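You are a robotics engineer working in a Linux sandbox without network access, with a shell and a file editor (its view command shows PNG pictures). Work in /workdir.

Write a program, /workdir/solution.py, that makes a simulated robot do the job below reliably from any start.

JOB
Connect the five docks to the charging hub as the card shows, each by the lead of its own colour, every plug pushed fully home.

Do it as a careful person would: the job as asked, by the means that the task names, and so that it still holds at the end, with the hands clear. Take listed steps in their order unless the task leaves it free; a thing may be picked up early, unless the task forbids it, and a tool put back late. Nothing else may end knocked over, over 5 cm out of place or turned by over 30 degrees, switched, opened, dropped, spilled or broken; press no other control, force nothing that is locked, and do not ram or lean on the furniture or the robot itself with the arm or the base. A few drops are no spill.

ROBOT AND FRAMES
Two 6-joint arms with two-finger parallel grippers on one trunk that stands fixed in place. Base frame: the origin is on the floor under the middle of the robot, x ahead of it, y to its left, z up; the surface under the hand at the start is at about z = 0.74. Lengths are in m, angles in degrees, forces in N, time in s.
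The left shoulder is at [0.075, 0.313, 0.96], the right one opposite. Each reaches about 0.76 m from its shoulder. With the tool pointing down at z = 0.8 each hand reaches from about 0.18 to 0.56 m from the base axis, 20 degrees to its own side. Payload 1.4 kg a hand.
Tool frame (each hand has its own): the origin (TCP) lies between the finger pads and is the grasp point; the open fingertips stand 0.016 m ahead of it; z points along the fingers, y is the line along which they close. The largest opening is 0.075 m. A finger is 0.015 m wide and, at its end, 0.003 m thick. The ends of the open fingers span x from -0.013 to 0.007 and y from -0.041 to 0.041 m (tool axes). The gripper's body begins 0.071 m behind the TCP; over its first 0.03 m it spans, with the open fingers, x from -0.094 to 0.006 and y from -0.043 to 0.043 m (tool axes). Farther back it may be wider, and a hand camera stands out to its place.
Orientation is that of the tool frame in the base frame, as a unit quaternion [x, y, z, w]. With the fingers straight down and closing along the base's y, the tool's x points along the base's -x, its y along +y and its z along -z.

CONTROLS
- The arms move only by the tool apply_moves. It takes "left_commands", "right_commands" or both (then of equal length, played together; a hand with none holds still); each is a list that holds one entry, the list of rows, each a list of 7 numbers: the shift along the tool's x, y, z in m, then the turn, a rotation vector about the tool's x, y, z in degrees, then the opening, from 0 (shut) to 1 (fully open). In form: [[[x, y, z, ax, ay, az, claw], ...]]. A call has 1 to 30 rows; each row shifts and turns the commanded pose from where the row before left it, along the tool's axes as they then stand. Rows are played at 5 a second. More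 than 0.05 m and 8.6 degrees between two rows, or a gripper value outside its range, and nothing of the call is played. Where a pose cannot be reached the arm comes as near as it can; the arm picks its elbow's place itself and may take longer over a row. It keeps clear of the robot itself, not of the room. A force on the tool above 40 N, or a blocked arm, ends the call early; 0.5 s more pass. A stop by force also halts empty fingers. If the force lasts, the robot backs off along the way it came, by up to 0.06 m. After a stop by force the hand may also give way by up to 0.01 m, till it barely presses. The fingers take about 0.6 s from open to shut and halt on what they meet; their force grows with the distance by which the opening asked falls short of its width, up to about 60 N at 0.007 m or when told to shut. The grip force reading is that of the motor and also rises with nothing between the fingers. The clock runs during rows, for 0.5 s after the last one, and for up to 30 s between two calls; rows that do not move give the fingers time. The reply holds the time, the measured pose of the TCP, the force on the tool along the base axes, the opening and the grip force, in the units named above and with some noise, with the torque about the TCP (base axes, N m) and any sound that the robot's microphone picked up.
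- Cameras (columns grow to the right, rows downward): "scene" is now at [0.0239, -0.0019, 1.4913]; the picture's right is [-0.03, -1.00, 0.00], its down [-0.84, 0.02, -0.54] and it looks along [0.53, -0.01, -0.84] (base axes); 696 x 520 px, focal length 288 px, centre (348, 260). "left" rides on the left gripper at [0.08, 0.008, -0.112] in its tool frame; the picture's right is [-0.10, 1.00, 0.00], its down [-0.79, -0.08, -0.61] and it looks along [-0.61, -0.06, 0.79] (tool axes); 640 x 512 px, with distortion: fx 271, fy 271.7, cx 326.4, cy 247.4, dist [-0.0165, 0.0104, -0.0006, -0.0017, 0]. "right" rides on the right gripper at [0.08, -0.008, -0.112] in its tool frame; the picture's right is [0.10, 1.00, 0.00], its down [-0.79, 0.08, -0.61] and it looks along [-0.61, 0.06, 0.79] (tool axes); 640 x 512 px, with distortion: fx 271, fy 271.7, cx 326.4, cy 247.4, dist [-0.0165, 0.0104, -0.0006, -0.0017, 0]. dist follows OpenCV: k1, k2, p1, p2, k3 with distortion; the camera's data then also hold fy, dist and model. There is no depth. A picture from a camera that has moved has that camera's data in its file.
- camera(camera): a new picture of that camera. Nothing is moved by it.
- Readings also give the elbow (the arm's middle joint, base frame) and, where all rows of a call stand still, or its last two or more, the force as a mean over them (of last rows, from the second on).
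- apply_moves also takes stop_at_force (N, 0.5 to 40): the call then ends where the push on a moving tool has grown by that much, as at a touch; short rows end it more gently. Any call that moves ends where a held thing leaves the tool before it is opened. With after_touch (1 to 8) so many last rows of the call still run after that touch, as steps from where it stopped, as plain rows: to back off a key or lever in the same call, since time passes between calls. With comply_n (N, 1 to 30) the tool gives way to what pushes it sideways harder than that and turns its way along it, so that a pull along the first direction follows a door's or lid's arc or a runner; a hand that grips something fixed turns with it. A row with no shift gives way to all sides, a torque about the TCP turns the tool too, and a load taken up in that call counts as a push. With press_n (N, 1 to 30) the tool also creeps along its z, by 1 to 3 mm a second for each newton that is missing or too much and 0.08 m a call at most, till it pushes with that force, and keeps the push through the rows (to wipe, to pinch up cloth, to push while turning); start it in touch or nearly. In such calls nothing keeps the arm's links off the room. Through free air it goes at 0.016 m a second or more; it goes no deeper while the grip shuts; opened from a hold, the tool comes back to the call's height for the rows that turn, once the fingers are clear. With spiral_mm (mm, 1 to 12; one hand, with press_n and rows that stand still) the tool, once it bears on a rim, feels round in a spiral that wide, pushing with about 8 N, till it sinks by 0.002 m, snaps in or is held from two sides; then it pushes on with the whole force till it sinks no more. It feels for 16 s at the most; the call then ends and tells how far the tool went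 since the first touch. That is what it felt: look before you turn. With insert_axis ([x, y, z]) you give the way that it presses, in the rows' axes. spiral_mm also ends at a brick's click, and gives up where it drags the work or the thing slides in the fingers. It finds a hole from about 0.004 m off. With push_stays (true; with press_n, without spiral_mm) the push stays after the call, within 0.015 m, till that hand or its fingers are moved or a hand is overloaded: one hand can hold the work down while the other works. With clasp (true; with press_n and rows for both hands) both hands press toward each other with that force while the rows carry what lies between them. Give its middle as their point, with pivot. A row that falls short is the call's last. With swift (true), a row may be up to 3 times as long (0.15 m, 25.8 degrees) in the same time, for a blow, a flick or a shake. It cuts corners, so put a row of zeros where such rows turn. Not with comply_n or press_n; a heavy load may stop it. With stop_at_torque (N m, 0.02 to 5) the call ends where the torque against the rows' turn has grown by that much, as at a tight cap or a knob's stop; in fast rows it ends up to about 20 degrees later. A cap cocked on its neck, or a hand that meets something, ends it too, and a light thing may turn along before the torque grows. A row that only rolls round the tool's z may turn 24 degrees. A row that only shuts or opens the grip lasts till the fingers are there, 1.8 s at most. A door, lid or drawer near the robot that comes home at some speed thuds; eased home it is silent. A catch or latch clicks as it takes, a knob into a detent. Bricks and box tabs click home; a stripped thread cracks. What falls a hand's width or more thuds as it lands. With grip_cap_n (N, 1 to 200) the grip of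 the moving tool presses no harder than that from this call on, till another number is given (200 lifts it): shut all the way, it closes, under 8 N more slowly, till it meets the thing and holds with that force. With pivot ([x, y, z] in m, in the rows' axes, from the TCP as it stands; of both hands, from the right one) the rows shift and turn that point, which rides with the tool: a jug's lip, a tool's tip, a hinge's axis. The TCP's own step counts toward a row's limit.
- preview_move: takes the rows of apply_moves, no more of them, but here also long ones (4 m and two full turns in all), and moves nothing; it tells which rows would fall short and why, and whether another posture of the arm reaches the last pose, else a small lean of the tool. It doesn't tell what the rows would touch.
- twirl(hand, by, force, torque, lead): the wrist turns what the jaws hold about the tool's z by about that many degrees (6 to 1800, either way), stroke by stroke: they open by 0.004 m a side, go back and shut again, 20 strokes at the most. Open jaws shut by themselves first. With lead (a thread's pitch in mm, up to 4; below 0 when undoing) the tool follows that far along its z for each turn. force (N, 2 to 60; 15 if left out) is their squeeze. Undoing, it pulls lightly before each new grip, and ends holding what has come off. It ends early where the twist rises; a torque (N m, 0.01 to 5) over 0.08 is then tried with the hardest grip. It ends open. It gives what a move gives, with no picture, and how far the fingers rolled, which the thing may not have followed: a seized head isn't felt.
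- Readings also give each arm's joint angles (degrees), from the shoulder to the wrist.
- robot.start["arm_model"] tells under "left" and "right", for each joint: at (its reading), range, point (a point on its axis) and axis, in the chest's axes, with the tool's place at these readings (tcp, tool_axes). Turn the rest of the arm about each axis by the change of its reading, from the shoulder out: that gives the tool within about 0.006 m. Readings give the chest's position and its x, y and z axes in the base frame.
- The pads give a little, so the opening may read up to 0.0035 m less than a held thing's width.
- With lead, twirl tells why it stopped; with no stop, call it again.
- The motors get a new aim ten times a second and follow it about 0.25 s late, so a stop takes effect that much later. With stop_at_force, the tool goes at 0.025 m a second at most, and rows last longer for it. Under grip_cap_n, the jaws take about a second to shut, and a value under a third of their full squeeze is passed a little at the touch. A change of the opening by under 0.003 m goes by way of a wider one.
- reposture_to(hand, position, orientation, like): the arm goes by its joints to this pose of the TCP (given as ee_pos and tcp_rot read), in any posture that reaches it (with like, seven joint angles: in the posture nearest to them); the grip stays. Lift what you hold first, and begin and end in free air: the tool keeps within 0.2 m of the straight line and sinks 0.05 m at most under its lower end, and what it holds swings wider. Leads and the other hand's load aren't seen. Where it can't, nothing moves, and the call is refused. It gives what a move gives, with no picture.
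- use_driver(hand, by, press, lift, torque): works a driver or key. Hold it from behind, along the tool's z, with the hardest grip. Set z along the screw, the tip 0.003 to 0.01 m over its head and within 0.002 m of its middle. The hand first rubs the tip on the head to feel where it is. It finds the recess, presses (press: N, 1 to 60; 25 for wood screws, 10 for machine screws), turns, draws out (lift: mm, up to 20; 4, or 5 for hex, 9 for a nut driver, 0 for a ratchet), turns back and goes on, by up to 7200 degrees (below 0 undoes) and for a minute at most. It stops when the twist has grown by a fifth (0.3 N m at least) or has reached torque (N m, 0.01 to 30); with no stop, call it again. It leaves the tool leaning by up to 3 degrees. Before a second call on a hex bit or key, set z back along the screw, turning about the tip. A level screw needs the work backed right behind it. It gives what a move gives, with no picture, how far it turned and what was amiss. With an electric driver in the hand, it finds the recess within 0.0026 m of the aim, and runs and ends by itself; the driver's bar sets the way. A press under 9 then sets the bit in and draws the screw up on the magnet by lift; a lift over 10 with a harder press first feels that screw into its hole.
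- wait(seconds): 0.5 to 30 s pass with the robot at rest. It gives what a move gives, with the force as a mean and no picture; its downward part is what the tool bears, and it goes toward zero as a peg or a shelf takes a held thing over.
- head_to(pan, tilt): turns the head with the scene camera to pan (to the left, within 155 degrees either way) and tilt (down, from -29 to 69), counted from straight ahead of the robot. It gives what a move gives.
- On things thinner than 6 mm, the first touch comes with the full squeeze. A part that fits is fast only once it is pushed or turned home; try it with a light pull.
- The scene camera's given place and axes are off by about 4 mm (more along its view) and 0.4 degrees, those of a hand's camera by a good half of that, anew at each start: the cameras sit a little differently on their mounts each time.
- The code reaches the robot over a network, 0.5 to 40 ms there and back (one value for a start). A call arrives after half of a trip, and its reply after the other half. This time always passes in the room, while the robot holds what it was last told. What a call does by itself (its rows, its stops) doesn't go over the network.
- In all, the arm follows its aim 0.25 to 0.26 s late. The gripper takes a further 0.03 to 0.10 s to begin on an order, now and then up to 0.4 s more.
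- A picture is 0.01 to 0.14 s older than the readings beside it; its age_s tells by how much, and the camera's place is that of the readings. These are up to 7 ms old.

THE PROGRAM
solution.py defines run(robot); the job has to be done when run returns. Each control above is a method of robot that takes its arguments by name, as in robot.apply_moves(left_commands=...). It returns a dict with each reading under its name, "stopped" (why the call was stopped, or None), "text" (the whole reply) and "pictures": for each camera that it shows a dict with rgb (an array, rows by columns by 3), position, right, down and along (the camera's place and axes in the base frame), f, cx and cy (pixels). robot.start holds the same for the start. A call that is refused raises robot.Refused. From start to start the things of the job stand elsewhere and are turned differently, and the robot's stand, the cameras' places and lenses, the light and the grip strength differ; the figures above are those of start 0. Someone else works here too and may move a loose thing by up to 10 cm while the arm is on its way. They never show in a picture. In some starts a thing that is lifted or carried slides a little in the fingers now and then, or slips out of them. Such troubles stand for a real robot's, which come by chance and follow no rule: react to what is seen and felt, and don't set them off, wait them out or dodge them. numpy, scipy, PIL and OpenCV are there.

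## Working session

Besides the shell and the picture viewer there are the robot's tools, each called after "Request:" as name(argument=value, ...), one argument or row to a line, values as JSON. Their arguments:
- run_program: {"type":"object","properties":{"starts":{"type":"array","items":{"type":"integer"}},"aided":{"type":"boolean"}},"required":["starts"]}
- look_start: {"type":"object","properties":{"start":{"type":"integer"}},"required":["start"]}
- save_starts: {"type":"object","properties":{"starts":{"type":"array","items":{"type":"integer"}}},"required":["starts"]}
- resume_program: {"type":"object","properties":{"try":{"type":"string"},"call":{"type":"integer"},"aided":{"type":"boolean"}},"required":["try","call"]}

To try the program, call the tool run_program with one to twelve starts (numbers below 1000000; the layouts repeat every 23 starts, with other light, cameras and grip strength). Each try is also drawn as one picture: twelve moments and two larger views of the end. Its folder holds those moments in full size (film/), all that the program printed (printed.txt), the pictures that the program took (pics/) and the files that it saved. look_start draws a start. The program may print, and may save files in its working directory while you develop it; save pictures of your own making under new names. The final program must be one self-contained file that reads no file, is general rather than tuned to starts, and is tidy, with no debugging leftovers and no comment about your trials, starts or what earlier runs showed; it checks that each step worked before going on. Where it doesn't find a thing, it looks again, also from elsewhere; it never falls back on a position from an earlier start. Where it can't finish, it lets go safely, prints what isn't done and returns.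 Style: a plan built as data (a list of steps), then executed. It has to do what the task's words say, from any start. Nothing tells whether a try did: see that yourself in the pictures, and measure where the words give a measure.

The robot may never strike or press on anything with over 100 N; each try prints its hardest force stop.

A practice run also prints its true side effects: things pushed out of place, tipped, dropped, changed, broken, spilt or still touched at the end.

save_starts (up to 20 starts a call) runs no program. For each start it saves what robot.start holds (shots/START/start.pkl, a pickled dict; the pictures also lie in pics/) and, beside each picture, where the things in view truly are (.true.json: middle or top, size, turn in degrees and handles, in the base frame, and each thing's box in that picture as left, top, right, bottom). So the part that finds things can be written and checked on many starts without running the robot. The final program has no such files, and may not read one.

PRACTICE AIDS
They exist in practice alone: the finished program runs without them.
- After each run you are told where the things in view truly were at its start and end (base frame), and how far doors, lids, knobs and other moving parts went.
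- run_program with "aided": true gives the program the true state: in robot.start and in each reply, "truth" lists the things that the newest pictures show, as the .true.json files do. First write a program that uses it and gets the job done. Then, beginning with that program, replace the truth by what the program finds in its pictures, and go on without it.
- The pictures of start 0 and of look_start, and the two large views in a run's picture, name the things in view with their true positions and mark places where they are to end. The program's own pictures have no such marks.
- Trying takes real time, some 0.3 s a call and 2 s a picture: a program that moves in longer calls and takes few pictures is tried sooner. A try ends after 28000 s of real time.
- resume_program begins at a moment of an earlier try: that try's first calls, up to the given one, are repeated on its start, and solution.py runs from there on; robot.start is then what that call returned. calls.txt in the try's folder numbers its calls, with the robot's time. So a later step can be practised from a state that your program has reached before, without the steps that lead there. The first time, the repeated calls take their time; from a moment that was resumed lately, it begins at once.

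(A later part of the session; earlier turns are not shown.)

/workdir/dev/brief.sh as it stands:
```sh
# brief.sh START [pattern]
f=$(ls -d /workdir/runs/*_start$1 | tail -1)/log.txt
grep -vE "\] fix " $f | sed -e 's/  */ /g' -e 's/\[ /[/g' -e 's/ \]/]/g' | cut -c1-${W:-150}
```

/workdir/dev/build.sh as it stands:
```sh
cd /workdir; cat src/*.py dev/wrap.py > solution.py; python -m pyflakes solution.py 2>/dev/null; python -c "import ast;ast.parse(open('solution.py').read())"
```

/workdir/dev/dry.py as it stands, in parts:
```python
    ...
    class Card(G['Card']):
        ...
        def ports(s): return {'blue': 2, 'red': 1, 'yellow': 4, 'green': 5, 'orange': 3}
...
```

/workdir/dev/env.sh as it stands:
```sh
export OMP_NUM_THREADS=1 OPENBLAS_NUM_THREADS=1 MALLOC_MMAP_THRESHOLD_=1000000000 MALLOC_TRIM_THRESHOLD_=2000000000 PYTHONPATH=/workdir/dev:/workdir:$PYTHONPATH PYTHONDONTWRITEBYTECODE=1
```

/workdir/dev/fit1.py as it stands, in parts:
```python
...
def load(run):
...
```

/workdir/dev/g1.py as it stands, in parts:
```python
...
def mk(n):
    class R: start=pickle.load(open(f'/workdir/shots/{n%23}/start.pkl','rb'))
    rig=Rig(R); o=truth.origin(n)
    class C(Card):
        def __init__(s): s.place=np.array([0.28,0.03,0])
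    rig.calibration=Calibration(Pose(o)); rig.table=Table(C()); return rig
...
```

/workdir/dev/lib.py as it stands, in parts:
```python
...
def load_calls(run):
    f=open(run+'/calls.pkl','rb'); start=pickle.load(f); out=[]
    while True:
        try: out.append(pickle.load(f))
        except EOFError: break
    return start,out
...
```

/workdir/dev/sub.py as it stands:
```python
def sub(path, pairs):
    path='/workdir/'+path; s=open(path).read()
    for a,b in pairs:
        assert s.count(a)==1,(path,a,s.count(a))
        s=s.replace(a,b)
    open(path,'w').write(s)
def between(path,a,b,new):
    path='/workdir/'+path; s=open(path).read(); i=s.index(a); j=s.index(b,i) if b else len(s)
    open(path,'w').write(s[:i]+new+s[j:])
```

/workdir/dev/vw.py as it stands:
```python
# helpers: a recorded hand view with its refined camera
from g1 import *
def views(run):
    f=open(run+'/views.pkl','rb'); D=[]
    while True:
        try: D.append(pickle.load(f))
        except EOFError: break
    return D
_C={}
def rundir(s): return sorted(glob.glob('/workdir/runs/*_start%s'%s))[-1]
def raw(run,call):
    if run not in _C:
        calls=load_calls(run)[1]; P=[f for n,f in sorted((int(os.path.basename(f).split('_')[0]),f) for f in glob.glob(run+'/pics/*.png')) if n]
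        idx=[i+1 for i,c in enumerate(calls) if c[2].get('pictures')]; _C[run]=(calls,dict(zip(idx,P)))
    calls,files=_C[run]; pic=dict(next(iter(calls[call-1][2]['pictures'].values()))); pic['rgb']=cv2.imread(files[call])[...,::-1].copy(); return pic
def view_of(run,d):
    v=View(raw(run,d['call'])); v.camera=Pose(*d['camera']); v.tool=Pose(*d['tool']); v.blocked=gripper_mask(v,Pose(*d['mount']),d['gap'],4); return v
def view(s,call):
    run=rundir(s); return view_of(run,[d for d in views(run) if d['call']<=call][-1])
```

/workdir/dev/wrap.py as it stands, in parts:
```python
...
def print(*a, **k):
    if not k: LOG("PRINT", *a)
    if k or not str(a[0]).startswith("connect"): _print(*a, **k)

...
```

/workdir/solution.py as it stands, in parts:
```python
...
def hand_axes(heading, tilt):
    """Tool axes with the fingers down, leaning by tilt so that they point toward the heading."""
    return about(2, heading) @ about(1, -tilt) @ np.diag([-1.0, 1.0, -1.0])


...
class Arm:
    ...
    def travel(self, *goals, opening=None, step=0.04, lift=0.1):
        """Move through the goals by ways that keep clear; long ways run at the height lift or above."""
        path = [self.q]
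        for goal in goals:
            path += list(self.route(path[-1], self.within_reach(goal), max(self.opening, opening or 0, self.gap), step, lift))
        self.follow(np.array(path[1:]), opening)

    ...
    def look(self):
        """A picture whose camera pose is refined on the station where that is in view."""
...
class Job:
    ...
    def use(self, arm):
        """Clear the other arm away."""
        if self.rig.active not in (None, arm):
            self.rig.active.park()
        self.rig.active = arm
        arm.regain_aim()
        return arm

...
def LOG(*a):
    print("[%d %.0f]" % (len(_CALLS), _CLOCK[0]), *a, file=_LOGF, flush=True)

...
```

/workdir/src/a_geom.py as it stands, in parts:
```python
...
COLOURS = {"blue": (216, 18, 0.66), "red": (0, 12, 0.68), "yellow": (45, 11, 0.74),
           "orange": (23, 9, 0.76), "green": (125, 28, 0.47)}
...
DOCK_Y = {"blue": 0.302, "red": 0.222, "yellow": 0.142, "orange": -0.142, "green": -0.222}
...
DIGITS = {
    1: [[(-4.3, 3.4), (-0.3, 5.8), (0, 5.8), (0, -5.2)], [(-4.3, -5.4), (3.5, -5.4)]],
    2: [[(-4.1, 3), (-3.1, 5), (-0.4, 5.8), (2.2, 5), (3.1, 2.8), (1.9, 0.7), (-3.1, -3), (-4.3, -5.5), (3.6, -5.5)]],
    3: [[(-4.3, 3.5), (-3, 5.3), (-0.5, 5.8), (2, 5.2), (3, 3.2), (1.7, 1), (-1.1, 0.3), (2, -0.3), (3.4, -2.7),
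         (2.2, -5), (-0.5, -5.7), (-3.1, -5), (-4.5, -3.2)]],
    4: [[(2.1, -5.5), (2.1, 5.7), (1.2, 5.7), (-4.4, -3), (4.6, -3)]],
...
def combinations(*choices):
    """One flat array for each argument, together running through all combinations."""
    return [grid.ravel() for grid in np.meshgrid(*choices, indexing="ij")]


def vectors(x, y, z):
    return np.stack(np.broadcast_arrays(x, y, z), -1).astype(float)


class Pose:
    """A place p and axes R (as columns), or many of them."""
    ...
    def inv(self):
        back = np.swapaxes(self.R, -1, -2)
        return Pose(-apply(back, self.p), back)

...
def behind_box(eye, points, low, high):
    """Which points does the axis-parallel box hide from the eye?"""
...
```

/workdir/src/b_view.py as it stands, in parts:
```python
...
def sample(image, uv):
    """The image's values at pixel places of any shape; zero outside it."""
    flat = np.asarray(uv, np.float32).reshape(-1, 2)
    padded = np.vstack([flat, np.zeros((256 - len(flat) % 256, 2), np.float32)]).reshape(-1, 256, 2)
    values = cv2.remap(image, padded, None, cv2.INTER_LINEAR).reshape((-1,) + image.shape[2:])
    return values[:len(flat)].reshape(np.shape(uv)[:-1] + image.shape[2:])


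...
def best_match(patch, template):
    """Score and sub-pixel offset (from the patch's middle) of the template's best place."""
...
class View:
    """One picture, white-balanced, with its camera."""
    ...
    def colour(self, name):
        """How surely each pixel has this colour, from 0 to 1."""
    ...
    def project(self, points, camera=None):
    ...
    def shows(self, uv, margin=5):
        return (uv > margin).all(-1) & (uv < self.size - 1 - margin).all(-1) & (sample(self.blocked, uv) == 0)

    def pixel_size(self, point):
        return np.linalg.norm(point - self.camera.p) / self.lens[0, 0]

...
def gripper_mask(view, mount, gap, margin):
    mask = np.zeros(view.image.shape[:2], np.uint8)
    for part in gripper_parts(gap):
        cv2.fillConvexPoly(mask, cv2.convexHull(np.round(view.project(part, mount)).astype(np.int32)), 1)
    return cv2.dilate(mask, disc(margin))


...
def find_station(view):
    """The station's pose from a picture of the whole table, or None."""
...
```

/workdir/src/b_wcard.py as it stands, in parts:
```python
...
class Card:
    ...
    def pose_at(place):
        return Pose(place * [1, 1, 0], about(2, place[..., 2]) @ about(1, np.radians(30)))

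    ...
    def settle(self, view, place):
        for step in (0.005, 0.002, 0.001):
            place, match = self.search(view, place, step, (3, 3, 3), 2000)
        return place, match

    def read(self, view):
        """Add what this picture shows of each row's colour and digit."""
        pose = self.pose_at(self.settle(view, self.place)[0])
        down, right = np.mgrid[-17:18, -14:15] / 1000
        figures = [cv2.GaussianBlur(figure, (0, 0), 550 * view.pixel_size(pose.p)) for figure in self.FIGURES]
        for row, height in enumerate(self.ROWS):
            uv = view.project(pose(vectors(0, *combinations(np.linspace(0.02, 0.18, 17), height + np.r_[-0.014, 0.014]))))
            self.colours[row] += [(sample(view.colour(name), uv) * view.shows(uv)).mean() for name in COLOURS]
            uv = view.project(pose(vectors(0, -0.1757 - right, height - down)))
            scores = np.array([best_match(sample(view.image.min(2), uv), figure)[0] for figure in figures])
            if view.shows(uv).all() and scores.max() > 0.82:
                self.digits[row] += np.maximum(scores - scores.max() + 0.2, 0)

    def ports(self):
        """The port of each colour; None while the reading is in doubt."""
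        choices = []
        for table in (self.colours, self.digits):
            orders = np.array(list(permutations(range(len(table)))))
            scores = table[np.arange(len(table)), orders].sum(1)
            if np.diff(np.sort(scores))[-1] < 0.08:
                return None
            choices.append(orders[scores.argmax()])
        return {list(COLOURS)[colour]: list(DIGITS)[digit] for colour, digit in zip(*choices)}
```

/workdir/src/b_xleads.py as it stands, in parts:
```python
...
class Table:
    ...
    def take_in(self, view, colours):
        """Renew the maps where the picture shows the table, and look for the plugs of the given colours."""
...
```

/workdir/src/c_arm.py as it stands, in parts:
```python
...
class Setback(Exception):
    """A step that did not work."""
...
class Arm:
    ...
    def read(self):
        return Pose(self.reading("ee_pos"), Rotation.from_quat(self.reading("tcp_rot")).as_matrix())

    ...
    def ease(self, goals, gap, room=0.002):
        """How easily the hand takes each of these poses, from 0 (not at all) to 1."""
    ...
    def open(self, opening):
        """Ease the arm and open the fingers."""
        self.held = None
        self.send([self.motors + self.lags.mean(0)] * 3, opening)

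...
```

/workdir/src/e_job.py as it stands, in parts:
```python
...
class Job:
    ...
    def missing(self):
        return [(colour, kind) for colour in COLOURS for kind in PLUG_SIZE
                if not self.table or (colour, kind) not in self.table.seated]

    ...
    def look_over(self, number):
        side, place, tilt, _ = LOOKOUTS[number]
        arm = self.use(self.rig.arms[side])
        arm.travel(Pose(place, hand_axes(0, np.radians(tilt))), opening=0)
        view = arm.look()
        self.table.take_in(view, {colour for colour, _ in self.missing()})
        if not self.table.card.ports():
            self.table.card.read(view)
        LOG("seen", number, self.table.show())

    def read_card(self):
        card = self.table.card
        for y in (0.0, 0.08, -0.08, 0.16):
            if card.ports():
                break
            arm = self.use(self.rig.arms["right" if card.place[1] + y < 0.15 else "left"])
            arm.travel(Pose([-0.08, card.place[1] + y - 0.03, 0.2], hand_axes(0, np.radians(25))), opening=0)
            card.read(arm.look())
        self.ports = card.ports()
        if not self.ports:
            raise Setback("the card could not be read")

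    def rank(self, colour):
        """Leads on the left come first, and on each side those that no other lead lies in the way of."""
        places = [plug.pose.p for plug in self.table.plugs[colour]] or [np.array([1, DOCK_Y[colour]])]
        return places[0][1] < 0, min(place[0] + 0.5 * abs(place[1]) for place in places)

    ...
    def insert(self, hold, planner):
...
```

View /workdir/dev/v.png

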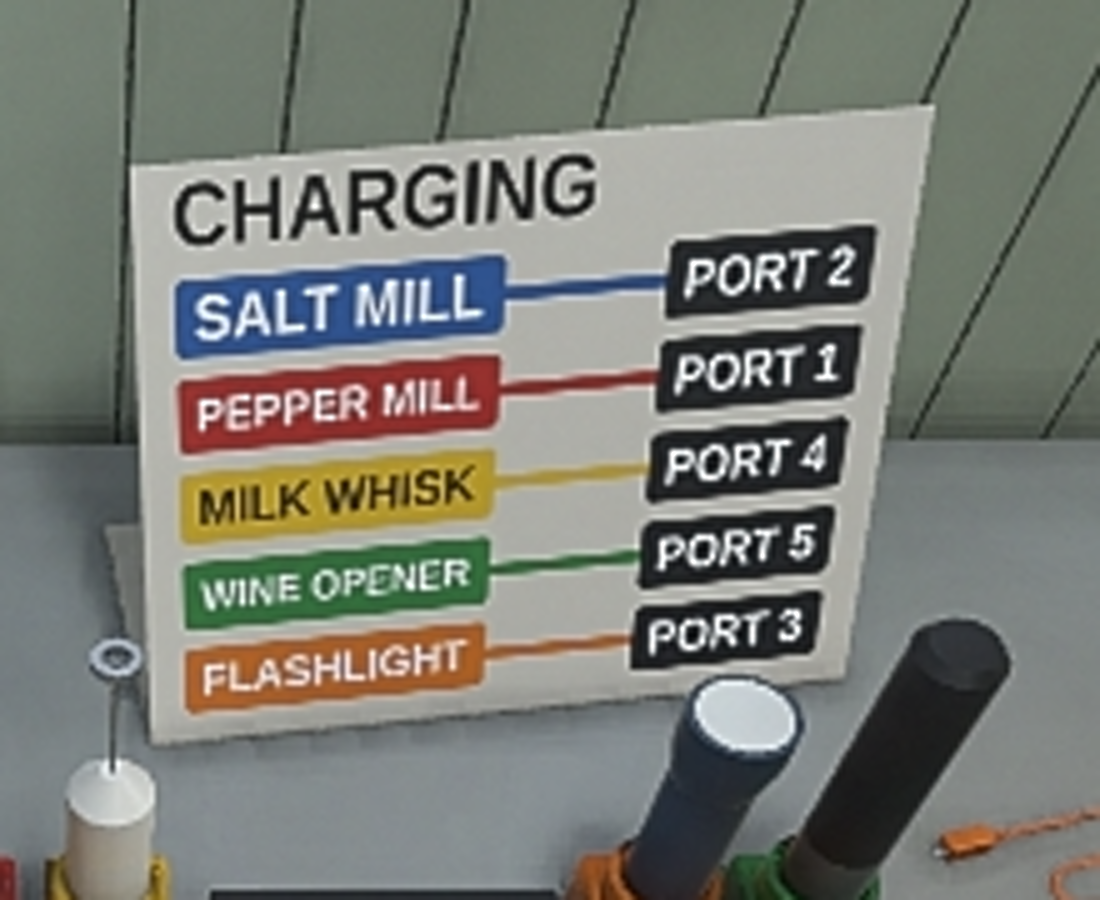

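```bash
cd /workdir/dev && . ./env.sh && head -12 g1.py && cat > cd1.py <<'EOF'
from vw import *
import sys
out=[]
for run in sorted(glob.glob('/workdir/runs/*_start*')):
    try:
        start,calls=load_calls(run)
        k=[i+1 for i,c in enumerate(calls) if 'scene' in c[2].get('pictures',{})][0]
        pic=raw(run,k)
    except Exception as e:
        continue
    v=View(pic); st=find_station(v)
    if st is None: print(run,'no station'); continue
    v.camera=st.inv()*v.camera; c=Card(v); c.read(v); p=c.ports()
    out.append((os.path.basename(run),pic,(st.p,st.R),c.place))
    if p!={'blue':2,'red':1,'yellow':4,'green':5,'orange':3}: print(os.path.basename(run),p,c.place,c.match,'\n',c.digits.round(2))
print(len(out))
pickle.dump(out,open('cards.pkl','wb'))
EOF
time python cd1.py
```

```text
from lib import *
import truth
G={}; exec(''.join(open(f).read() for f in sorted(glob.glob('/workdir/src/*.py'))),G); G['LOG']=lambda *a:None; globals().update({k:v for k,v in G.items() if not k.startswith('__')})
def mk(n):
    class R: start=pickle.load(open(f'/workdir/shots/{n%23}/start.pkl','rb'))
    rig=Rig(R); o=truth.origin(n)
    class C(Card):
        def __init__(s): s.place=np.array([0.28,0.03,0])
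    rig.calibration=Calibration(Pose(o)); rig.table=Table(C()); return rig
def best(rig,p,yaw,skews,leans,aheads,tilts=(0,15,30,42)):
    arm=rig.arms['left' if p[1]>0 else 'right']
    sk,fl,le,ah,ti=combinations(np.radians(skews),(0,np.pi),np.radians(leans),aheads,np.radians(tilts))
015_start153 None [ 0.208  0.001 -0.15 ] 0.6473995525178342 
 [[0.05 0.2  0.11 0.   0.  ]
 [0.2  0.02 0.07 0.   0.  ]
 [0.   0.   0.01 0.2  0.  ]
 [0.   0.   0.   0.   0.  ]
 [0.   0.   0.   0.   0.  ]]
022_start202 {'blue': 2, 'red': 1, 'yellow': 4, 'green': 3, 'orange': 5} [ 0.272 -0.105  0.12 ] 0.6556269768705457 
 [[0.01 0.2  0.08 0.   0.  ]
 [0.2  0.05 0.06 0.   0.  ]
 [0.   0.   0.   0.2  0.  ]
 [0.   0.08 0.2  0.02 0.  ]
 [0.   0.   0.   0.   0.  ]]
022_start203 None [ 0.208 -0.045  0.174] 0.6952431187041566 
 [[0.09 0.2  0.13 0.   0.  ]
 [0.2  0.06 0.07 0.05 0.03]
 [0.02 0.   0.   0.2  0.01]
 [0.   0.   0.06 0.04 0.2 ]
 [0.   0.   0.   0.   0.  ]]
022_start206 None [ 0.233 -0.098  0.228] 0.7269727325219884 
 [[0.09 0.2  0.1  0.   0.  ]
 [0.2  0.1  0.13 0.03 0.01]
 [0.   0.   0.   0.2  0.  ]
 [0.   0.   0.09 0.   0.2 ]
 [0.   0.   0.   0.   0.  ]]
75
real	2m22.698s
user	2m17.302s
sys	0m3.014s
```

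```bash
cd /workdir/dev && . ./env.sh && cat > cd2.py <<'EOF'
from vw import *
D=pickle.load(open('cards.pkl','rb')); ims=[]
for name,pic,st,place in D:
    v=View(pic); v.camera=Pose(*st).inv()*v.camera
    pose=Card.pose_at(place)
    down,right=np.mgrid[-17:18,-14:15]/1000
    figures=[cv2.GaussianBlur(f,(0,0),550*v.pixel_size(pose.p)) for f in Card.FIGURES]
    s=''
    for row,(h,t) in enumerate(zip(Card.ROWS,(1,0,3,4,2))):
        uv=v.project(pose(vectors(0,-0.1757-right,h-down)))
        M=[best_match(sample(v.image.min(2),uv),f) for f in figures]
        s+=' | %.2f %.2f (%.1f %.1f)'%(M[t][0],max(m[0] for i,m in enumerate(M) if i!=t),*M[t][1])
    if name[-3:] in('153','202','203','206','200','201','150','151'):
        print(name,s)
        d,r=np.mgrid[-260:10,-30:225]/1000
        ims.append(np.clip(sample(v.image,v.project(pose(vectors(0,-r,-d)))),0,255).astype(np.uint8)[...,::-1])
        for h in Card.ROWS: cv2.drawMarker(ims[-1].copy(),(206,int(260-h*1000)),(0,0,255))
cv2.imwrite('v.png',np.vstack([np.hstack(ims[:4]),np.hstack(ims[4:8])]))
EOF
python cd2.py
```

```text
015_start150  | 0.95 0.84 (-0.8 0.7) | 0.95 0.81 (0.1 -0.1) | 0.94 0.72 (-1.0 -0.1) | 0.93 0.84 (-0.7 0.1) | 0.93 0.82 (-0.4 -0.8)
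015_start151  | 0.97 0.89 (0.3 1.0) | 0.98 0.89 (1.1 -0.0) | 0.97 0.82 (0.1 0.2) | 0.91 0.82 (-0.4 0.9) | 0.95 0.90 (0.5 -0.3)
015_start153  | 0.97 0.89 (0.3 -0.3) | 0.97 0.84 (0.9 -0.2) | 0.97 0.78 (0.2 -0.4) | 0.27 0.41 (0.2 -0.6) | 0.00 0.00 (0.0 0.0)
022_start200  | 0.92 0.79 (0.4 -1.2) | 0.96 0.83 (1.0 -0.8) | 0.93 0.72 (0.1 -0.4) | 0.91 0.76 (0.4 0.3) | 0.93 0.85 (0.1 0.8)
022_start201  | 0.97 0.87 (-2.3 2.1) | 0.96 0.85 (-1.9 1.1) | 0.96 0.78 (-2.4 -0.0) | 0.93 0.81 (-2.5 -0.5) | 0.95 0.87 (-2.4 -2.0)
022_start202  | 0.96 0.84 (2.8 -2.3) | 0.95 0.81 (3.0 -1.6) | 0.95 0.75 (2.9 -0.9) | 0.00 0.84 (0.0 0.0) | 0.00 0.00 (0.0 0.0)
022_start203  | 0.96 0.89 (0.2 -0.4) | 0.95 0.82 (0.2 -0.6) | 0.97 0.78 (-0.3 -0.5) | 0.91 0.77 (-0.2 -0.4) | 0.33 0.49 (0.3 -1.3)
022_start206  | 0.95 0.86 (1.0 -1.2) | 0.95 0.88 (1.7 -0.6) | 0.94 0.74 (0.9 -0.4) | 0.91 0.80 (1.7 -0.2) | 0.62 0.72 (-1.8 -1.2)
```

View /workdir/dev/v.png

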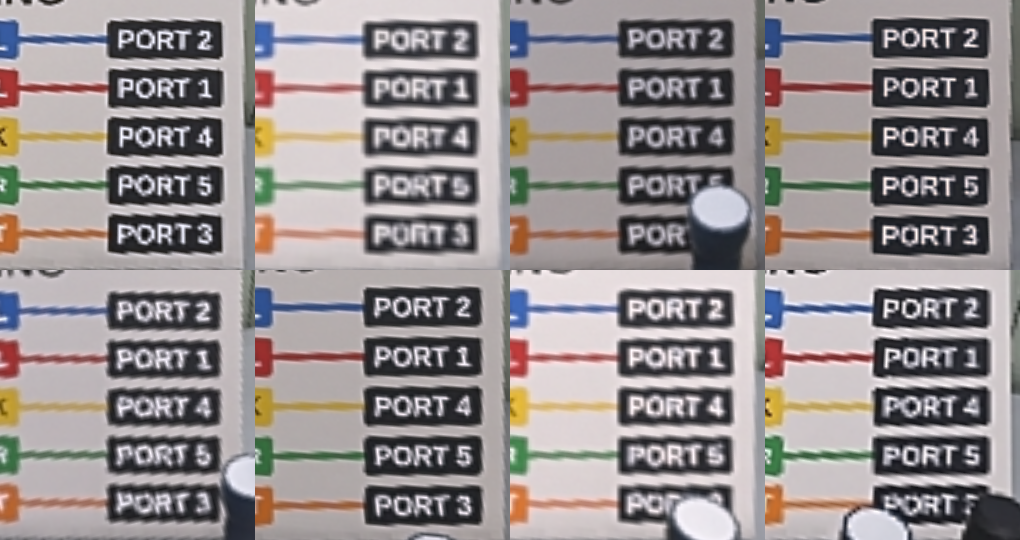

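```bash
cd /workdir && . dev/env.sh && cat > /tmp/ed.py <<'EOF'
import sys; sys.path.insert(0,'dev')
from sub import sub, between
s=open('src/b_wcard.py').read()
i=s.index('    def read(self, view):')
s=s[:i]+'''    def read(self, view):
        """Add what this picture shows of each row's colour and digit."""
        pose = self.pose_at(self.settle(view, self.place)[0])
        down, right = np.mgrid[-21:22, -18:19] / 1000
        figures = [cv2.GaussianBlur(figure, (0, 0), 550 * view.pixel_size(pose.p)) for figure in self.FIGURES]
        for row, height in enumerate(self.ROWS):
            uv = view.project(pose(vectors(0, *combinations(np.linspace(0.02, 0.18, 17), height + np.r_[-0.014, 0.014]))))
            self.colours[row] += [(sample(view.colour(name), uv) * view.shows(uv)).mean() for name in COLOURS]
            uv = view.project(pose(vectors(0, -0.1757 - right, height - down)))
            scores = np.array([cv2.matchTemplate(sample(view.image.min(2), uv), figure, cv2.TM_CCOEFF_NORMED)
                               for figure in figures])
            inner = scores[:, 2:-2, 2:-2].max()
            scores = scores.max((1, 2))
            if view.shows(uv).all() and inner == scores.max() > 0.86:
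                self.digits[row] += np.maximum(scores - scores.max() + 0.2, 0)

    def ports(self, doubtful=0):
        """The port of each colour; None while more than that many rows are in doubt or clash with the others."""
        choices = []
        for table in (self.colours, self.digits):
            rows, orders = np.arange(len(table)), np.array(list(permutations(range(len(table)))))
            order = orders[table[rows, orders].sum(1).argmax()]
            if (table[rows, order] < np.sort(table)[:, -2] + 0.04).sum() > doubtful:
                return None
            choices.append(order)
        return {list(COLOURS)[colour]: list(DIGITS)[digit] for colour, digit in zip(*choices)}
'''
open('src/b_wcard.py','w').write(s)
sub('src/e_job.py',[('self.ports = card.ports()','self.ports = card.ports(doubtful=1)')])
EOF
python /tmp/ed.py; cd dev; cat > cd3.py <<'EOF'
from vw import *
D=pickle.load(open('cards.pkl','rb')); T=np.array([1,0,3,4,2]); OK={'blue':2,'red':1,'yellow':4,'green':5,'orange':3}
def card(place):
    c=Card.__new__(Card); c.place=place; c.colours=np.zeros((5,5)); c.digits=np.zeros((5,5)); return c
def mark(c):
    m=np.diff(np.sort(c.digits),axis=1)[:,-1]
    return ''.join('-' if c.digits[r].max()==0 else ('X' if c.digits[r].argmax()!=T[r] else '?' if m[r]<0.04 else 'o') for r in range(5)), m
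from collections import Counter
cnt=Counter(); hand=Counter(); M=[]
for name,pic,st,place in D:
    v=View(pic); v.camera=Pose(*st).inv()*v.camera; c=card(place); c.read(v); s,m=mark(c); cnt[s]+=1; M.append(m)
    p=c.ports()
    if p!=OK:
        run='/workdir/runs/'+name; extra=[]
        if os.path.exists(run+'/views.pkl'):
            for d in views(run)[:7]:
                h=card(place); w=view_of(run,d); h.read(w); extra.append(mark(h)[0])
        print(name,s,p,m.round(2),extra)
print(cnt); M=np.array(M); print([np.percentile(M[M[:,r]>0,r],[0,10,50]).round(3) for r in range(5)])
EOF
time python cd3.py
```

```text
009_start46 oooo- None [0.1  0.12 0.16 0.12 0.  ] ['-----', '-oooo', '-----', '-----', '-----', '-----']
009_start48 oooo- None [0.13 0.14 0.18 0.09 0.  ] ['-----', '---oo', '-----', '-----', '-----', '--ooo']
009_start68 oooo- None [0.09 0.12 0.17 0.1  0.  ] ['-----', '-oooo', '-----', '-----', '-----', '---oo']
011_start117 oooo- None [0.12 0.19 0.19 0.12 0.  ] ['-----', '--ooo', '-----', '-----', '-----', '-----', '-----']
012_start117 oooo- None [0.12 0.19 0.19 0.12 0.  ] ['-----', '-----', '-----', '-----', '-----', '-----', '-----']
012_start125 o-ooo None [0.14 0.   0.2  0.12 0.11] ['-----', '-oo--', 'ooo--', '-----', 'oo---', '-----', 'ooo--']
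013_start138 oooo- None [0.14 0.11 0.2  0.11 0.  ] ['-----', '-----', '-----', '-----', '-----', '-oooo', '-----']
013_start140 oooo- None [0.11 0.16 0.2  0.12 0.  ] ['-----', '-oooo', '-----', '-----', '-----', '-----', '-----']
014_start163 oooo- None [0.1  0.13 0.2  0.1  0.  ] ['-----', '---oo', '-----', '-----', '-----', '-----', '-----']
015_start153 ooo-- None [0.09 0.13 0.19 0.   0.  ] ['-----', '----o', '-----', '-----', '-----', '----o', '-----']
015_start157 oooo- None [0.11 0.14 0.2  0.12 0.  ] ['-----', '-----', '-----', '-----', '-----', '---oo', '-----']
015_start160 oooo- None [0.12 0.12 0.16 0.09 0.  ] ['-----', '---oo', '-----', '-----', '-----', '-----', '-----']
015_start186 oooo- None [0.12 0.11 0.17 0.1  0.  ] ['-----', '--ooo', '-----', '-----', '-----', '-----', '-----']
017_start169 -ooo- None [0.   0.14 0.13 0.14 0.  ] ['-----', '-----', '-----', '-----', '-----', '-oooo', '-----']
022_start203 oooo- None [0.07 0.13 0.18 0.14 0.  ] ['-----', '--ooo', '-----', '-----', '-----', '---oo', '-----']
022_start206 oooo- None [0.1  0.07 0.2  0.11 0.  ] ['-----', '---oo', '-----', '-----', '-----', '----o', '-----']
022_start209 oooo- None [0.14 0.15 0.19 0.11 0.  ] ['-----', '--ooo', '-----', '-----', '-----', '-----', '-----']
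Counter({'ooooo': 58, 'oooo-': 14, 'o-ooo': 1, 'ooo--': 1, '-ooo-': 1})
[array([0.066, 0.085, 0.119]), array([0.062, 0.09 , 0.135]), array([0.128, 0.159, 0.196]), array([0.05 , 0.083, 0.115]), array([0.041, 0.058, 0.094])]
real	2m17.112s
user	2m15.727s
sys	0m0.416s
```

```bash
cd /workdir && . dev/env.sh && sh dev/build.sh && cat >> solution.py <<'EOF'

def _rc(self):
    card = self.table.card
    LOG("card", card.place, card.ports(), card.digits.round(2).tolist())
    for y in (0.0, 0.08, -0.08, 0.16):
        card.digits *= 0; card.colours *= 0
        arm = self.use(self.rig.arms["right" if card.place[1] + y < 0.15 else "left"])
        arm.travel(Pose([-0.08, card.place[1] + y - 0.03, 0.2], hand_axes(0, np.radians(25))), opening=0)
        card.read(arm.look())
        LOG("card", y, card.ports(), card.digits.argmax(1), np.diff(np.sort(card.digits))[:, -1].round(2), card.colours.max(1).round(2))
    raise KeyboardInterrupt
Job.read_card = _rc
EOF
```

```text
(no output)
```

Request:
run_program(
  starts=[117,153,202],
)

```text
start 117: the program ran to its end; ended at 56 s after 28 calls; force stops 0; side effects: none; picture: runs/023_start117/film.png
truly, at the start (base frame, m): blue charging lead middle [0.551, 0.352, 0.742]; blue hub plug middle [0.506, 0.249, 0.746], turned 178.0 degrees; blue dock plug middle [0.59, 0.248, 0.746], turned 178.0 degrees; red charging lead middle [0.754, 0.26, 0.742]; red hub plug middle [0.704, 0.16, 0.746], turned 176.0 degrees; yellow charging lead middle [0.415, 0.387, 0.742]; yellow hub plug middle [0.385, 0.279, 0.746], turned -174.0 degrees; yellow dock plug middle [0.468, 0.289, 0.746], turned -174.0 degrees; green charging lead middle [0.461, -0.502, 0.742]; green hub plug middle [0.385, -0.418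, 0.746], turned 20.0 degrees; green dock plug middle [0.464, -0.39, 0.746], turned 20.0 degrees; orange charging lead middle [0.662, -0.578, 0.742]; orange hub plug middle [0.583, -0.498, 0.746], turned 23.0 degrees; orange dock plug middle [0.661, -0.467, 0.746], turned 23.0 degrees; cordless flashlight middle [0.609, -0.262, 0.854], turned -90.0 degrees; cordless milk whisk middle [0.609, 0.022, 0.872], turned -90.0 degrees
truly, at the end (base frame, m): blue charging lead middle [0.551, 0.352, 0.742]; blue hub plug middle [0.506, 0.249, 0.746], turned 178.0 degrees; blue dock plug middle [0.59, 0.248, 0.746], turned 178.0 degrees; red charging lead middle [0.754, 0.26, 0.742]; red hub plug middle [0.704, 0.16, 0.746], turned 176.0 degrees; red dock plug middle [0.788, 0.155, 0.746], turned 176.0 degrees; yellow charging lead middle [0.415, 0.387, 0.742]; yellow hub plug middle [0.385, 0.279, 0.746], turned -174.0 degrees; yellow dock plug middle [0.468, 0.289, 0.746], turned -174.0 degrees; green dock plug middle [0.464, -0.39, 0.746], turned 20.0 degrees; orange charging lead middle [0.662, -0.578, 0.742]; orange dock plug middle [0.661, -0.467, 0.746], turned 23.0 degrees; cordless milk whisk middle [0.609, 0.022, 0.872], turned -90.0 degrees; cordless pepper mill middle [0.609, 0.102, 0.862], turned -90.0 degrees; cordless flashlight middle [0.609, -0.262, 0.854], turned -90.0 degrees; cordless salt mill middle [0.609, 0.182, 0.862], turned -90.0 degrees
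CAPPED

start 153: the program ran to its end; ended at 60 s after 29 calls; force stops 0; side effects: none; picture: runs/023_start153/film.png
truly, at the start (base frame, m): blue charging lead middle [0.489, 0.489, 0.742]; blue hub plug middle [0.44, 0.388, 0.746], turned 176.0 degrees; blue dock plug middle [0.524, 0.384, 0.746], turned 176.0 degrees; red charging lead middle [0.694, 0.453, 0.742]; red hub plug middle [0.635, 0.357, 0.746], turned 170.0 degrees; red dock plug middle [0.718, 0.344, 0.746], turned 170.0 degrees; yellow charging lead middle [0.375, 0.373, 0.742]; yellow hub plug middle [0.314, 0.28, 0.746], turned 169.0 degrees; yellow dock plug middle [0.396, 0.263, 0.746], turned 169.0 degrees; green charging lead middle [0.335, -0.349, 0.742]; green hub plug middle [0.361, -0.239, 0.746], turned -35.0 degrees; green dock plug middle [0.43, -0.287, 0.746], turned -35.0 degrees; orange charging lead middle [0.662, -0.44, 0.742]; cordless flashlight middle [0.559, -0.162, 0.854], turned -90.0 degrees; cordless wine opener middle [0.559, -0.242, 0.875], turned -90.0 degrees; cordless milk whisk middle [0.559, 0.122, 0.872], turned -90.0 degrees
truly, at the end (base frame, m): blue charging lead middle [0.489, 0.489, 0.742]; blue hub plug middle [0.44, 0.388, 0.746], turned 176.0 degrees; blue dock plug middle [0.524, 0.384, 0.746], turned 176.0 degrees; red charging lead middle [0.694, 0.453, 0.742]; red hub plug middle [0.635, 0.357, 0.746], turned 170.0 degrees; red dock plug middle [0.718, 0.344, 0.746], turned 170.0 degrees; yellow charging lead middle [0.375, 0.373, 0.742]; yellow hub plug middle [0.314, 0.28, 0.746], turned 169.0 degrees; yellow dock plug middle [0.396, 0.263, 0.746], turned 169.0 degrees; green charging lead middle [0.335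, -0.349, 0.742]; green hub plug middle [0.361, -0.239, 0.746], turned -35.0 degrees; green dock plug middle [0.43, -0.287, 0.746], turned -35.0 degrees; orange charging lead middle [0.662, -0.44, 0.742]; orange hub plug middle [0.6, -0.346, 0.746], turned 11.0 degrees; orange dock plug middle [0.682, -0.331, 0.746], turned 11.0 degrees; cordless milk whisk middle [0.559, 0.122, 0.872], turned -90.0 degrees
CAPPED

start 202: the program ran to its end; ended at 53 s after 28 calls; force stops 0; side effects: none; picture: runs/023_start202/film.png
truly, at the start (base frame, m): blue charging lead middle [0.502, 0.327, 0.742]; blue hub plug middle [0.447, 0.229, 0.746], turned 172.0 degrees; blue dock plug middle [0.53, 0.219, 0.746], turned 172.0 degrees; red charging lead middle [0.654, 0.33, 0.742]; red hub plug middle [0.615, 0.225, 0.746], turned -179.0 degrees; red dock plug middle [0.699, 0.229, 0.746], turned -179.0 degrees; yellow charging lead middle [0.406, 0.172, 0.743]; yellow hub plug middle [0.366, 0.091, 0.746], turned 149.0 degrees; yellow dock plug middle [0.438, 0.047, 0.746], turned 149.0 degrees; green charging lead middle [0.421, -0.561, 0.742]; green hub plug middle [0.4, -0.45, 0.746], turned -11.0 degrees; green dock plug middle [0.482, -0.467, 0.746], turned -11.0 degrees; orange charging lead middle [0.612, -0.618, 0.742]; orange hub plug middle [0.544, -0.528, 0.746], turned 15.0 degrees; cordless flashlight middle [0.559, -0.312, 0.854], turned -90.0 degrees; cordless milk whisk middle [0.559, -0.028, 0.872], turned -90.0 degrees
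truly, at the end (base frame, m): blue charging lead middle [0.502, 0.327, 0.742]; blue hub plug middle [0.447, 0.229, 0.746], turned 172.0 degrees; blue dock plug middle [0.53, 0.219, 0.746], turned 172.0 degrees; red charging lead middle [0.654, 0.33, 0.742]; red hub plug middle [0.615, 0.225, 0.746], turned -179.0 degrees; red dock plug middle [0.699, 0.229, 0.746], turned -179.0 degrees; yellow charging lead middle [0.406, 0.172, 0.743]; yellow hub plug middle [0.366, 0.091, 0.746], turned 149.0 degrees; yellow dock plug middle [0.438, 0.047, 0.746], turned 149.0 degrees; green charging lead middle [0.421, -0.561, 0.742]; green hub plug middle [0.4, -0.45, 0.746], turned -11.0 degrees; green dock plug middle [0.482, -0.467, 0.746], turned -11.0 degrees; orange charging lead middle [0.612, -0.618, 0.742]; orange hub plug middle [0.544, -0.528, 0.746], turned 15.0 degrees; orange dock plug middle [0.626, -0.507, 0.746], turned 15.0 degrees; cordless milk whisk middle [0.559, -0.028, 0.872], turned -90.0 degrees
CAPPED
```

```bash
cd /workdir && for s in 117 153 202; do W=250 sh dev/brief.sh $s | grep -v seen; done
```

```text
[19 42] card [0.218 -0.055 -0.096] {'blue': 2, 'red': 1, 'yellow': 4, 'green': 5, 'orange': 3} [[0.0, 0.2, 0.05, 0.0, 0.0], [0.2, 0.02, 0.07, 0.0, 0.0], [0.03, 0.0, 0.03, 0.4, 0.01], [0.0, 0.0, 0.08, 0.0, 0.4], [0.0, 0.04, 0.2, 0.0, 0.02]]
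[22 48] card 0.0 None [0 0 0 0 0] [0. 0. 0. 0. 0.] [0. 0.22 0.47 0.71 0.91]
[24 50] card 0.08 None [0 0 0 0 0] [0. 0.2 0. 0. 0.] [0. 0. 0. 0.06 0.29]
[26 53] card -0.08 None [0 0 0 0 0] [0. 0. 0. 0. 0.] [0. 0.7 0.97 1. 1.]
[28 56] card 0.16 None [0 0 0 0 0] [0. 0. 0. 0. 0.] [0. 0.08 0.21 0.35 0.5]
[28 56] PRINT CAPPED
[28 56] real 83 cpu 16
[19 40] card [0.208 0.001 -0.15] None [[0.05, 0.2, 0.11, 0.0, 0.0], [0.2, 0.06, 0.09, 0.0, 0.0], [0.0, 0.0, 0.0, 0.2, 0.0], [0.0, 0.0, 0.0, 0.0, 0.0], [0.04, 0.13, 0.4, 0.0, 0.1]]
[22 48] card 0.0 None [0 0 0 0 0] [0. 0. 0. 0. 0.] [0. 0.15 0.41 0.65 0.88]
[24 51] card 0.08 None [1 0 3 4 2] [0.12 0.2 0.2 0.15 0.12] [0. 0. 0. 0.06 0.33]
[26 54] card -0.08 None [0 0 0 0 0] [0. 0. 0. 0. 0.] [0. 0.47 0.9 1. 1.]
[29 60] card 0.16 None [0 0 3 4 2] [0. 0.2 0.2 0.14 0.15] [0. 0. 0. 0.05 0.23]
[29 60] PRINT CAPPED
[29 60] real 90 cpu 18
[19 39] card [0.273 -0.107 0.126] {'blue': 2, 'red': 1, 'yellow': 4, 'green': 5, 'orange': 3} [[0.0, 0.2, 0.05, 0.0, 0.0], [0.2, 0.04, 0.08, 0.0, 0.0], [0.0, 0.0, 0.0, 0.2, 0.0], [0.0, 0.0, 0.09, 0.0, 0.2], [0.08, 0.05, 0.2, 0.0, 0.07]]
[22 45] card 0.0 None [0 0 0 0 0] [0. 0. 0. 0. 0.] [0.01 0.23 0.47 0.65 0.82]
[24 48] card 0.08 None [0 0 0 0 0] [0. 0. 0. 0. 0.] [0. 0. 0.02 0.18 0.32]
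[26 50] card -0.08 None [0 0 0 0 0] [0. 0. 0. 0. 0.] [0.01 0.47 0.63 0.61 0.65]
[28 53] card 0.16 None [0 0 0 0 0] [0. 0.15 0. 0. 0.] [0. 0. 0.06 0.23 0.41]
[28 53] PRINT CAPPED
[28 53] real 79 cpu 15
```

```bash
cd /workdir && . dev/env.sh && cat > /tmp/ed.py <<'EOF'
import sys; sys.path.insert(0,'dev')
from sub import sub, between
s=open('src/e_job.py').read()
i=s.index('    def read_card(self):'); j=s.index('    def rank(')
s=s[:i]+'''    def read_card(self):
        """Where rows of the card are hidden or unclear, look at it closely, past the appliances."""
        card = self.table.card
        for side, y in (("left", 0.1), ("left", 0.2), ("right", -0.35), ("right", 0.0)):
            if not card.ports():
                arm = self.use(self.rig.arms[side])
                heading = np.arctan2(card.place[1] - 0.08 - y, card.place[0] + 0.1)
                arm.travel(Pose([-0.04, y, 0.27], hand_axes(heading, np.radians(60))), opening=0)
                card.read(arm.look())
        self.ports = card.ports(doubtful=1)
        if not self.ports:
            raise Setback("the card could not be read")

'''+s[j:]
open('src/e_job.py','w').write(s)
EOF
python /tmp/ed.py; cd dev; cat > cd4.py <<'EOF'
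from vw import *
D=pickle.load(open('cards.pkl','rb')); P={int(n.split('start')[1])%23:p for n,_,_,p in D}
for n in range(23):
    rig=mk(n); rig.table.card.place=place=P.get(n,np.array([0.25,-0.05,0])); out=[]
    for side, y in (("left", 0.1), ("left", 0.2), ("right", -0.35), ("right", 0.0)):
        arm=rig.arms[side]; heading = np.arctan2(place[1] - 0.08 - y, place[0] + 0.1)
        pose=Pose([-0.04, y, 0.27], hand_axes(heading, np.radians(60)))
        cam=pose*arm.mount; pts=Card.pose_at(place)(vectors(0,-0.1757,Card.ROWS))
        v=View(rig.robot.start['pictures'][side]); v.blocked=gripper_mask(v,arm.mount,0,4); v.camera=cam
        ok=v.shows(v.project(pts),12)
        for yy in DOCK_Y.values(): ok&=~behind_box(cam.p,pts,np.array([0.055,yy-0.032,0]),np.array([0.103,yy+0.032,0.25]))
        out.append('%.2f %s'%(arm.ease(pose[None],0)[0],''.join('o' if k else '-' for k in ok)))
    print(n,place.round(2),out)
EOF
python cd4.py
```

```text
0 [0.22 0.01 0.19] ['1.00 ooooo', '1.00 --ooo', '1.00 ooooo', '1.00 ooooo']
1 [ 0.19  0.15 -0.24] ['1.00 ooooo', '1.00 ooooo', '0.51 -----', '1.00 oooo-']
2 [ 0.21 -0.06 -0.1 ] ['1.00 ooooo', '1.00 ooooo', '1.00 ooooo', '1.00 -----']
3 [0.22 0.06 0.11] ['1.00 ooooo', '1.00 --ooo', '1.00 oooo-', '1.00 ooooo']
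4 [ 0.25 -0.06  0.11] ['1.00 ooooo', '1.00 ooooo', '1.00 ooooo', '1.00 ooo--']
5 [ 0.26 -0.07  0.09] ['1.00 ooooo', '1.00 ooooo', '1.00 ooooo', '1.00 ooo--']
6 [ 0.24  0.03 -0.04] ['1.00 ooooo', '1.00 ooooo', '1.00 ooooo', '1.00 ooooo']
7 [ 0.28 -0.02  0.14] ['1.00 ooooo', '1.00 --ooo', '1.00 ooooo', '1.00 ooooo']
8 [ 0.2   0.15 -0.14] ['1.00 ooooo', '1.00 -oooo', '0.70 -----', '1.00 oooo-']
9 [0.24 0.11 0.19] ['1.00 ooooo', '1.00 ----o', '0.55 ooo--', '1.00 ooooo']
10 [0.23 0.13 0.13] ['1.00 ooooo', '1.00 ----o', '1.00 o----', '1.00 ooooo']
11 [0.21 0.08 0.05] ['1.00 ooooo', '1.00 --ooo', '0.46 oo---', '1.00 ooooo']
12 [0.24 0.03 0.2 ] ['1.00 ooooo', '1.00 ---oo', '1.00 ooooo', '1.00 ooooo']
13 [0.23 0.05 0.08] ['1.00 ooooo', '1.00 --ooo', '1.00 oooo-', '1.00 ooooo']
14 [0.18 0.04 0.01] ['1.00 ooooo', '1.00 ooooo', '1.00 ooo--', '1.00 ooooo']
15 [ 0.21  0.   -0.15] ['1.00 ooooo', '1.00 ooooo', '1.00 oooo-', '1.00 oo---']
16 [0.29 0.07 0.1 ] ['1.00 ooooo', '1.00 ----o', '1.00 ooooo', '1.00 ooooo']
17 [ 0.23  0.03 -0.27] ['1.00 ooooo', '1.00 ooooo', '1.00 ooo--', '1.00 ooooo']
18 [ 0.27 -0.11  0.12] ['1.00 ooooo', '1.00 ooooo', '1.00 ooooo', '1.00 oo---']
19 [ 0.21 -0.05  0.17] ['1.00 ooooo', '1.00 -oooo', '1.00 ooooo', '1.00 ooo--']
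20 [0.19 0.12 0.08] ['1.00 ooooo', '1.00 ---oo', '1.00 -----', '1.00 ooooo']
21 [ 0.24 -0.01  0.33] ['1.00 ooooo', '1.00 ---oo', '1.00 ooooo', '1.00 ooooo']
22 [ 0.23 -0.1   0.23] ['1.00 ooooo', '1.00 -oooo', '1.00 ooooo', '0.45 oo---']
```

```bash
cd /workdir && . dev/env.sh && cat > /tmp/ed.py <<'EOF'
import sys; sys.path.insert(0,'dev')
from sub import sub, between
s=open('src/e_job.py').read()
i=s.index('    def read_card(self):'); j=s.index('    def rank(')
s=s[:i]+'''    def read_card(self):
        """Read the card from near by as well, past the appliances, until all its rows are clear."""
        card = self.table.card
        for side, y in (("left", 0.1), ("left", 0.2), ("right", 0.0), ("right", -0.35)):
            arm = self.use(self.rig.arms[side])
            heading = np.arctan2(card.place[1] - 0.08 - y, card.place[0] + 0.1)
            arm.travel(Pose([-0.04, y, 0.27], hand_axes(heading, np.radians(60))), opening=0)
            card.read(arm.look())
            LOG("card", card.ports(), card.digits.max(1).round(2), np.diff(np.sort(card.digits))[:, -1].round(2))
            if card.ports():
                break
        self.ports = card.ports(doubtful=1)
        if not self.ports:
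            raise Setback("the card could not be read")

'''+s[j:]
open('src/e_job.py','w').write(s)
sub('src/e_job.py',[('''        view = arm.look()
        self.table.take_in(view, {colour for colour, _ in self.missing()})
        if not self.table.card.ports():
            self.table.card.read(view)
''','''        self.table.take_in(arm.look(), {colour for colour, _ in self.missing()})
''')])
EOF
python /tmp/ed.py; sh dev/build.sh; cat runs/022_start211/printed.txt | cut -c1-200; cat dev/story.py | head -30; cd dev; python story.py 200 201 203 204 205 206 207 208 209 210 211 | cut -c1-900
```

```text
Not connected: nothing
# story.py START... : compact story of a run
import sys,glob,re
for s in sys.argv[1:]:
    f=sorted(glob.glob(f'/workdir/runs/*_start{s}'))[-1]+'/log.txt'; out=[]
    for l in open(f):
        m=re.match(r'\[(\d+) (\d+)\]\s+(.*)',l)
        if not m: continue
        c,t,x=m.groups(); w=x.split()
        if w[0]=='HOLD': out.append(f'\n {c}@{t} {w[1][0]}{w[2][0]} {w[3]} {w[4][0].upper()} c{w[6]}')
        elif w[0]=='push': out.append('p'+w[1])
        elif w[0]=='SEATED': out.append('OK')
        elif w[0]=='PRINT': out.append('<'+x[6:].split(': ',1)[-1][:60]+'>')
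        elif w[0]=='!!': out.append(f'!!{c}'+x[2:60].replace('apply_moves',''))
        elif w[0]=='heard:' and 'snap' not in x: out.append(f'[{c} '+x[7:40]+']')
        elif w[0] in('raked','aside'): out.append(w[0])
        elif w[0]=='seen': out.append('s'+w[1])
        elif w[0] in('EMPTY','PRESS'): out.append(x[:30])
    txt=' '.join(out)
    txt=re.sub(r'\n \d+@\d+ (\w\w) insert (\w) c[\d.]+ p15 OK',r' \1+',txt)
    print('==',s,txt)
== 200 s4 s3 s1 s0  yh+ s2  yd+  bh+ s1  bd+  rh+ s1  rd+  gh+ s3  gd+  oh+ s4  od+ <nothing>
== 201 s4 s3 s1 s0  bh+ s0  bd+  yh+ s0  yd+ 
 106@201 rh insert L c3.0 p15 p15 p15 p15 p15 <it did not go into its socket> aside  rh+ s1  rd+  gh+ s4  gd+  oh+ s4  od+ <nothing>
== 203 s4 s3 s1 s0  yh+ s0 s1 s2  yd+  bh+ s1  bd+ 
 108@208 rh rake L c3.7 raked s1 s0 
 120@233 rh shift L c3.2  rh+ s1  rd+  gh+ s3  gd+ 
 204@388 oh insert R c0.1 p15 p15 OK s4  od+ <nothing>
== 204 s4 s3 s1 s0  yh+ s0  yd+  bh+ s1  bd+  rh+ s1 
 111@218 rd insert L c1.3 <it sits badly in the fingers> aside  rd+  gh+ s3  gd+ 
 177@332 oh rake R c5.3 raked s4 s3 
 187@357 oh shift R c3.1 
 200@384 oh insert R c1.7 p15 p15 p15 OK s4 
 235@441 od rake R c5.5 raked s3 s4 
 247@467 od insert R c3.7 p15 p15 p15 p15 p15 OK <nothing>
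== 205 s4 s3 s1 s0 
 21@48 yh insert L c2.1 p15 p15 p15 p15 OK s0  yd+  bh+ s1  bd+  rh+ s1  rd+  gh+ s3  gd+  oh+ s4  od+ <nothing>
== 206 s4 s3 s1 s0  yh+ s2  yd+ 
 58@124 bh insert L c1.8 <it is not seen in the fingers> aside  bh+ s1  bd+ 
 101@200 rh rake L c5.1 raked s0  rh+ s1 
 127@254 rd rake L c5.4 raked s0 s1  rd+  gh+ s3  gd+  oh+ s4  od+ <nothing>
== 207 s4 s3 s1 s0  yh+ s0  yd+  rh+ s1 
 88@172 rd rake L c6.3 raked s0 s1 
 98@193 rd insert L c2.4 <it sits badly in the fingers> aside  rd+ 
 127@242 bh insert L c0.9 <the fingers missed it> s1 s0  bh+ s1 
 160@306 bd rake L c4.9 raked s0 s1  bd+  gh+ s3  gd+  oh+ s4  od+ <nothing>
== 208 s4 s3 s1 s0  yh+ s0  yd+ s0  bh+ s0  bd+  rh+ s1 
 127@236 rd rake L c4.3 raked s0 s1  rd+  gh+ s3  gd+  oh+ s4  od+ <nothing>
== 209 s4 s3 s1 s0 
 21@50 yh shift L c3.0  yh+ s0  yd+ 
 69@142 bh insert L c0.4 p15 p15 OK s1 
 96@193 bd rake L c5.0 raked s0  bd+ 
 121@242 rh rake L c5.1 raked s0 
 130@264 rh insert L c0.6 p15 p15 OK s1 
 158@312 rd rake L c5.5 raked s0 s1  rd+  gh+ s3  gd+ 
 218@422 oh shift R c3.3 
 231@452 oh insert R c0.6 p15 p15 OK s4  od+ <nothing>
== 210 s4 s3 s1 s0  yh+ s0  yd+  bh+ s1 
 81@155 bd insert L c3.2 <it sits badly in the fingers> aside  bd+  rh+ s1 
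 134@248 rd insert L c2.5 p15 p19 OK  gh+ s3  gd+  oh+ s4  od+ <nothing>
== 211 s4 s3 s1 s0  bh+ s0  bd+  yh+ s0 
 80@154 yd rake R c4.9 raked s5 
 90@188 yd rake R c4.4 raked s5 s2 s3 s0 
 108@238 yd rake R c5.0 raked s5 
 119@272 yd insert L c3.9 [125 pop] p15 p15 p15 p15 p15 <it did not go into its socket> aside EMPTY ('blue', 'dock') 
 178@378 yd insert L c1.7 p15 p19 OK 
 200@420 rh insert L c3.7 <the fingers missed it> s1  rh+ s1  rd+  gh+ s3 s4 s5  gd+  oh+ s4  od+  bd+ <nothing>
```

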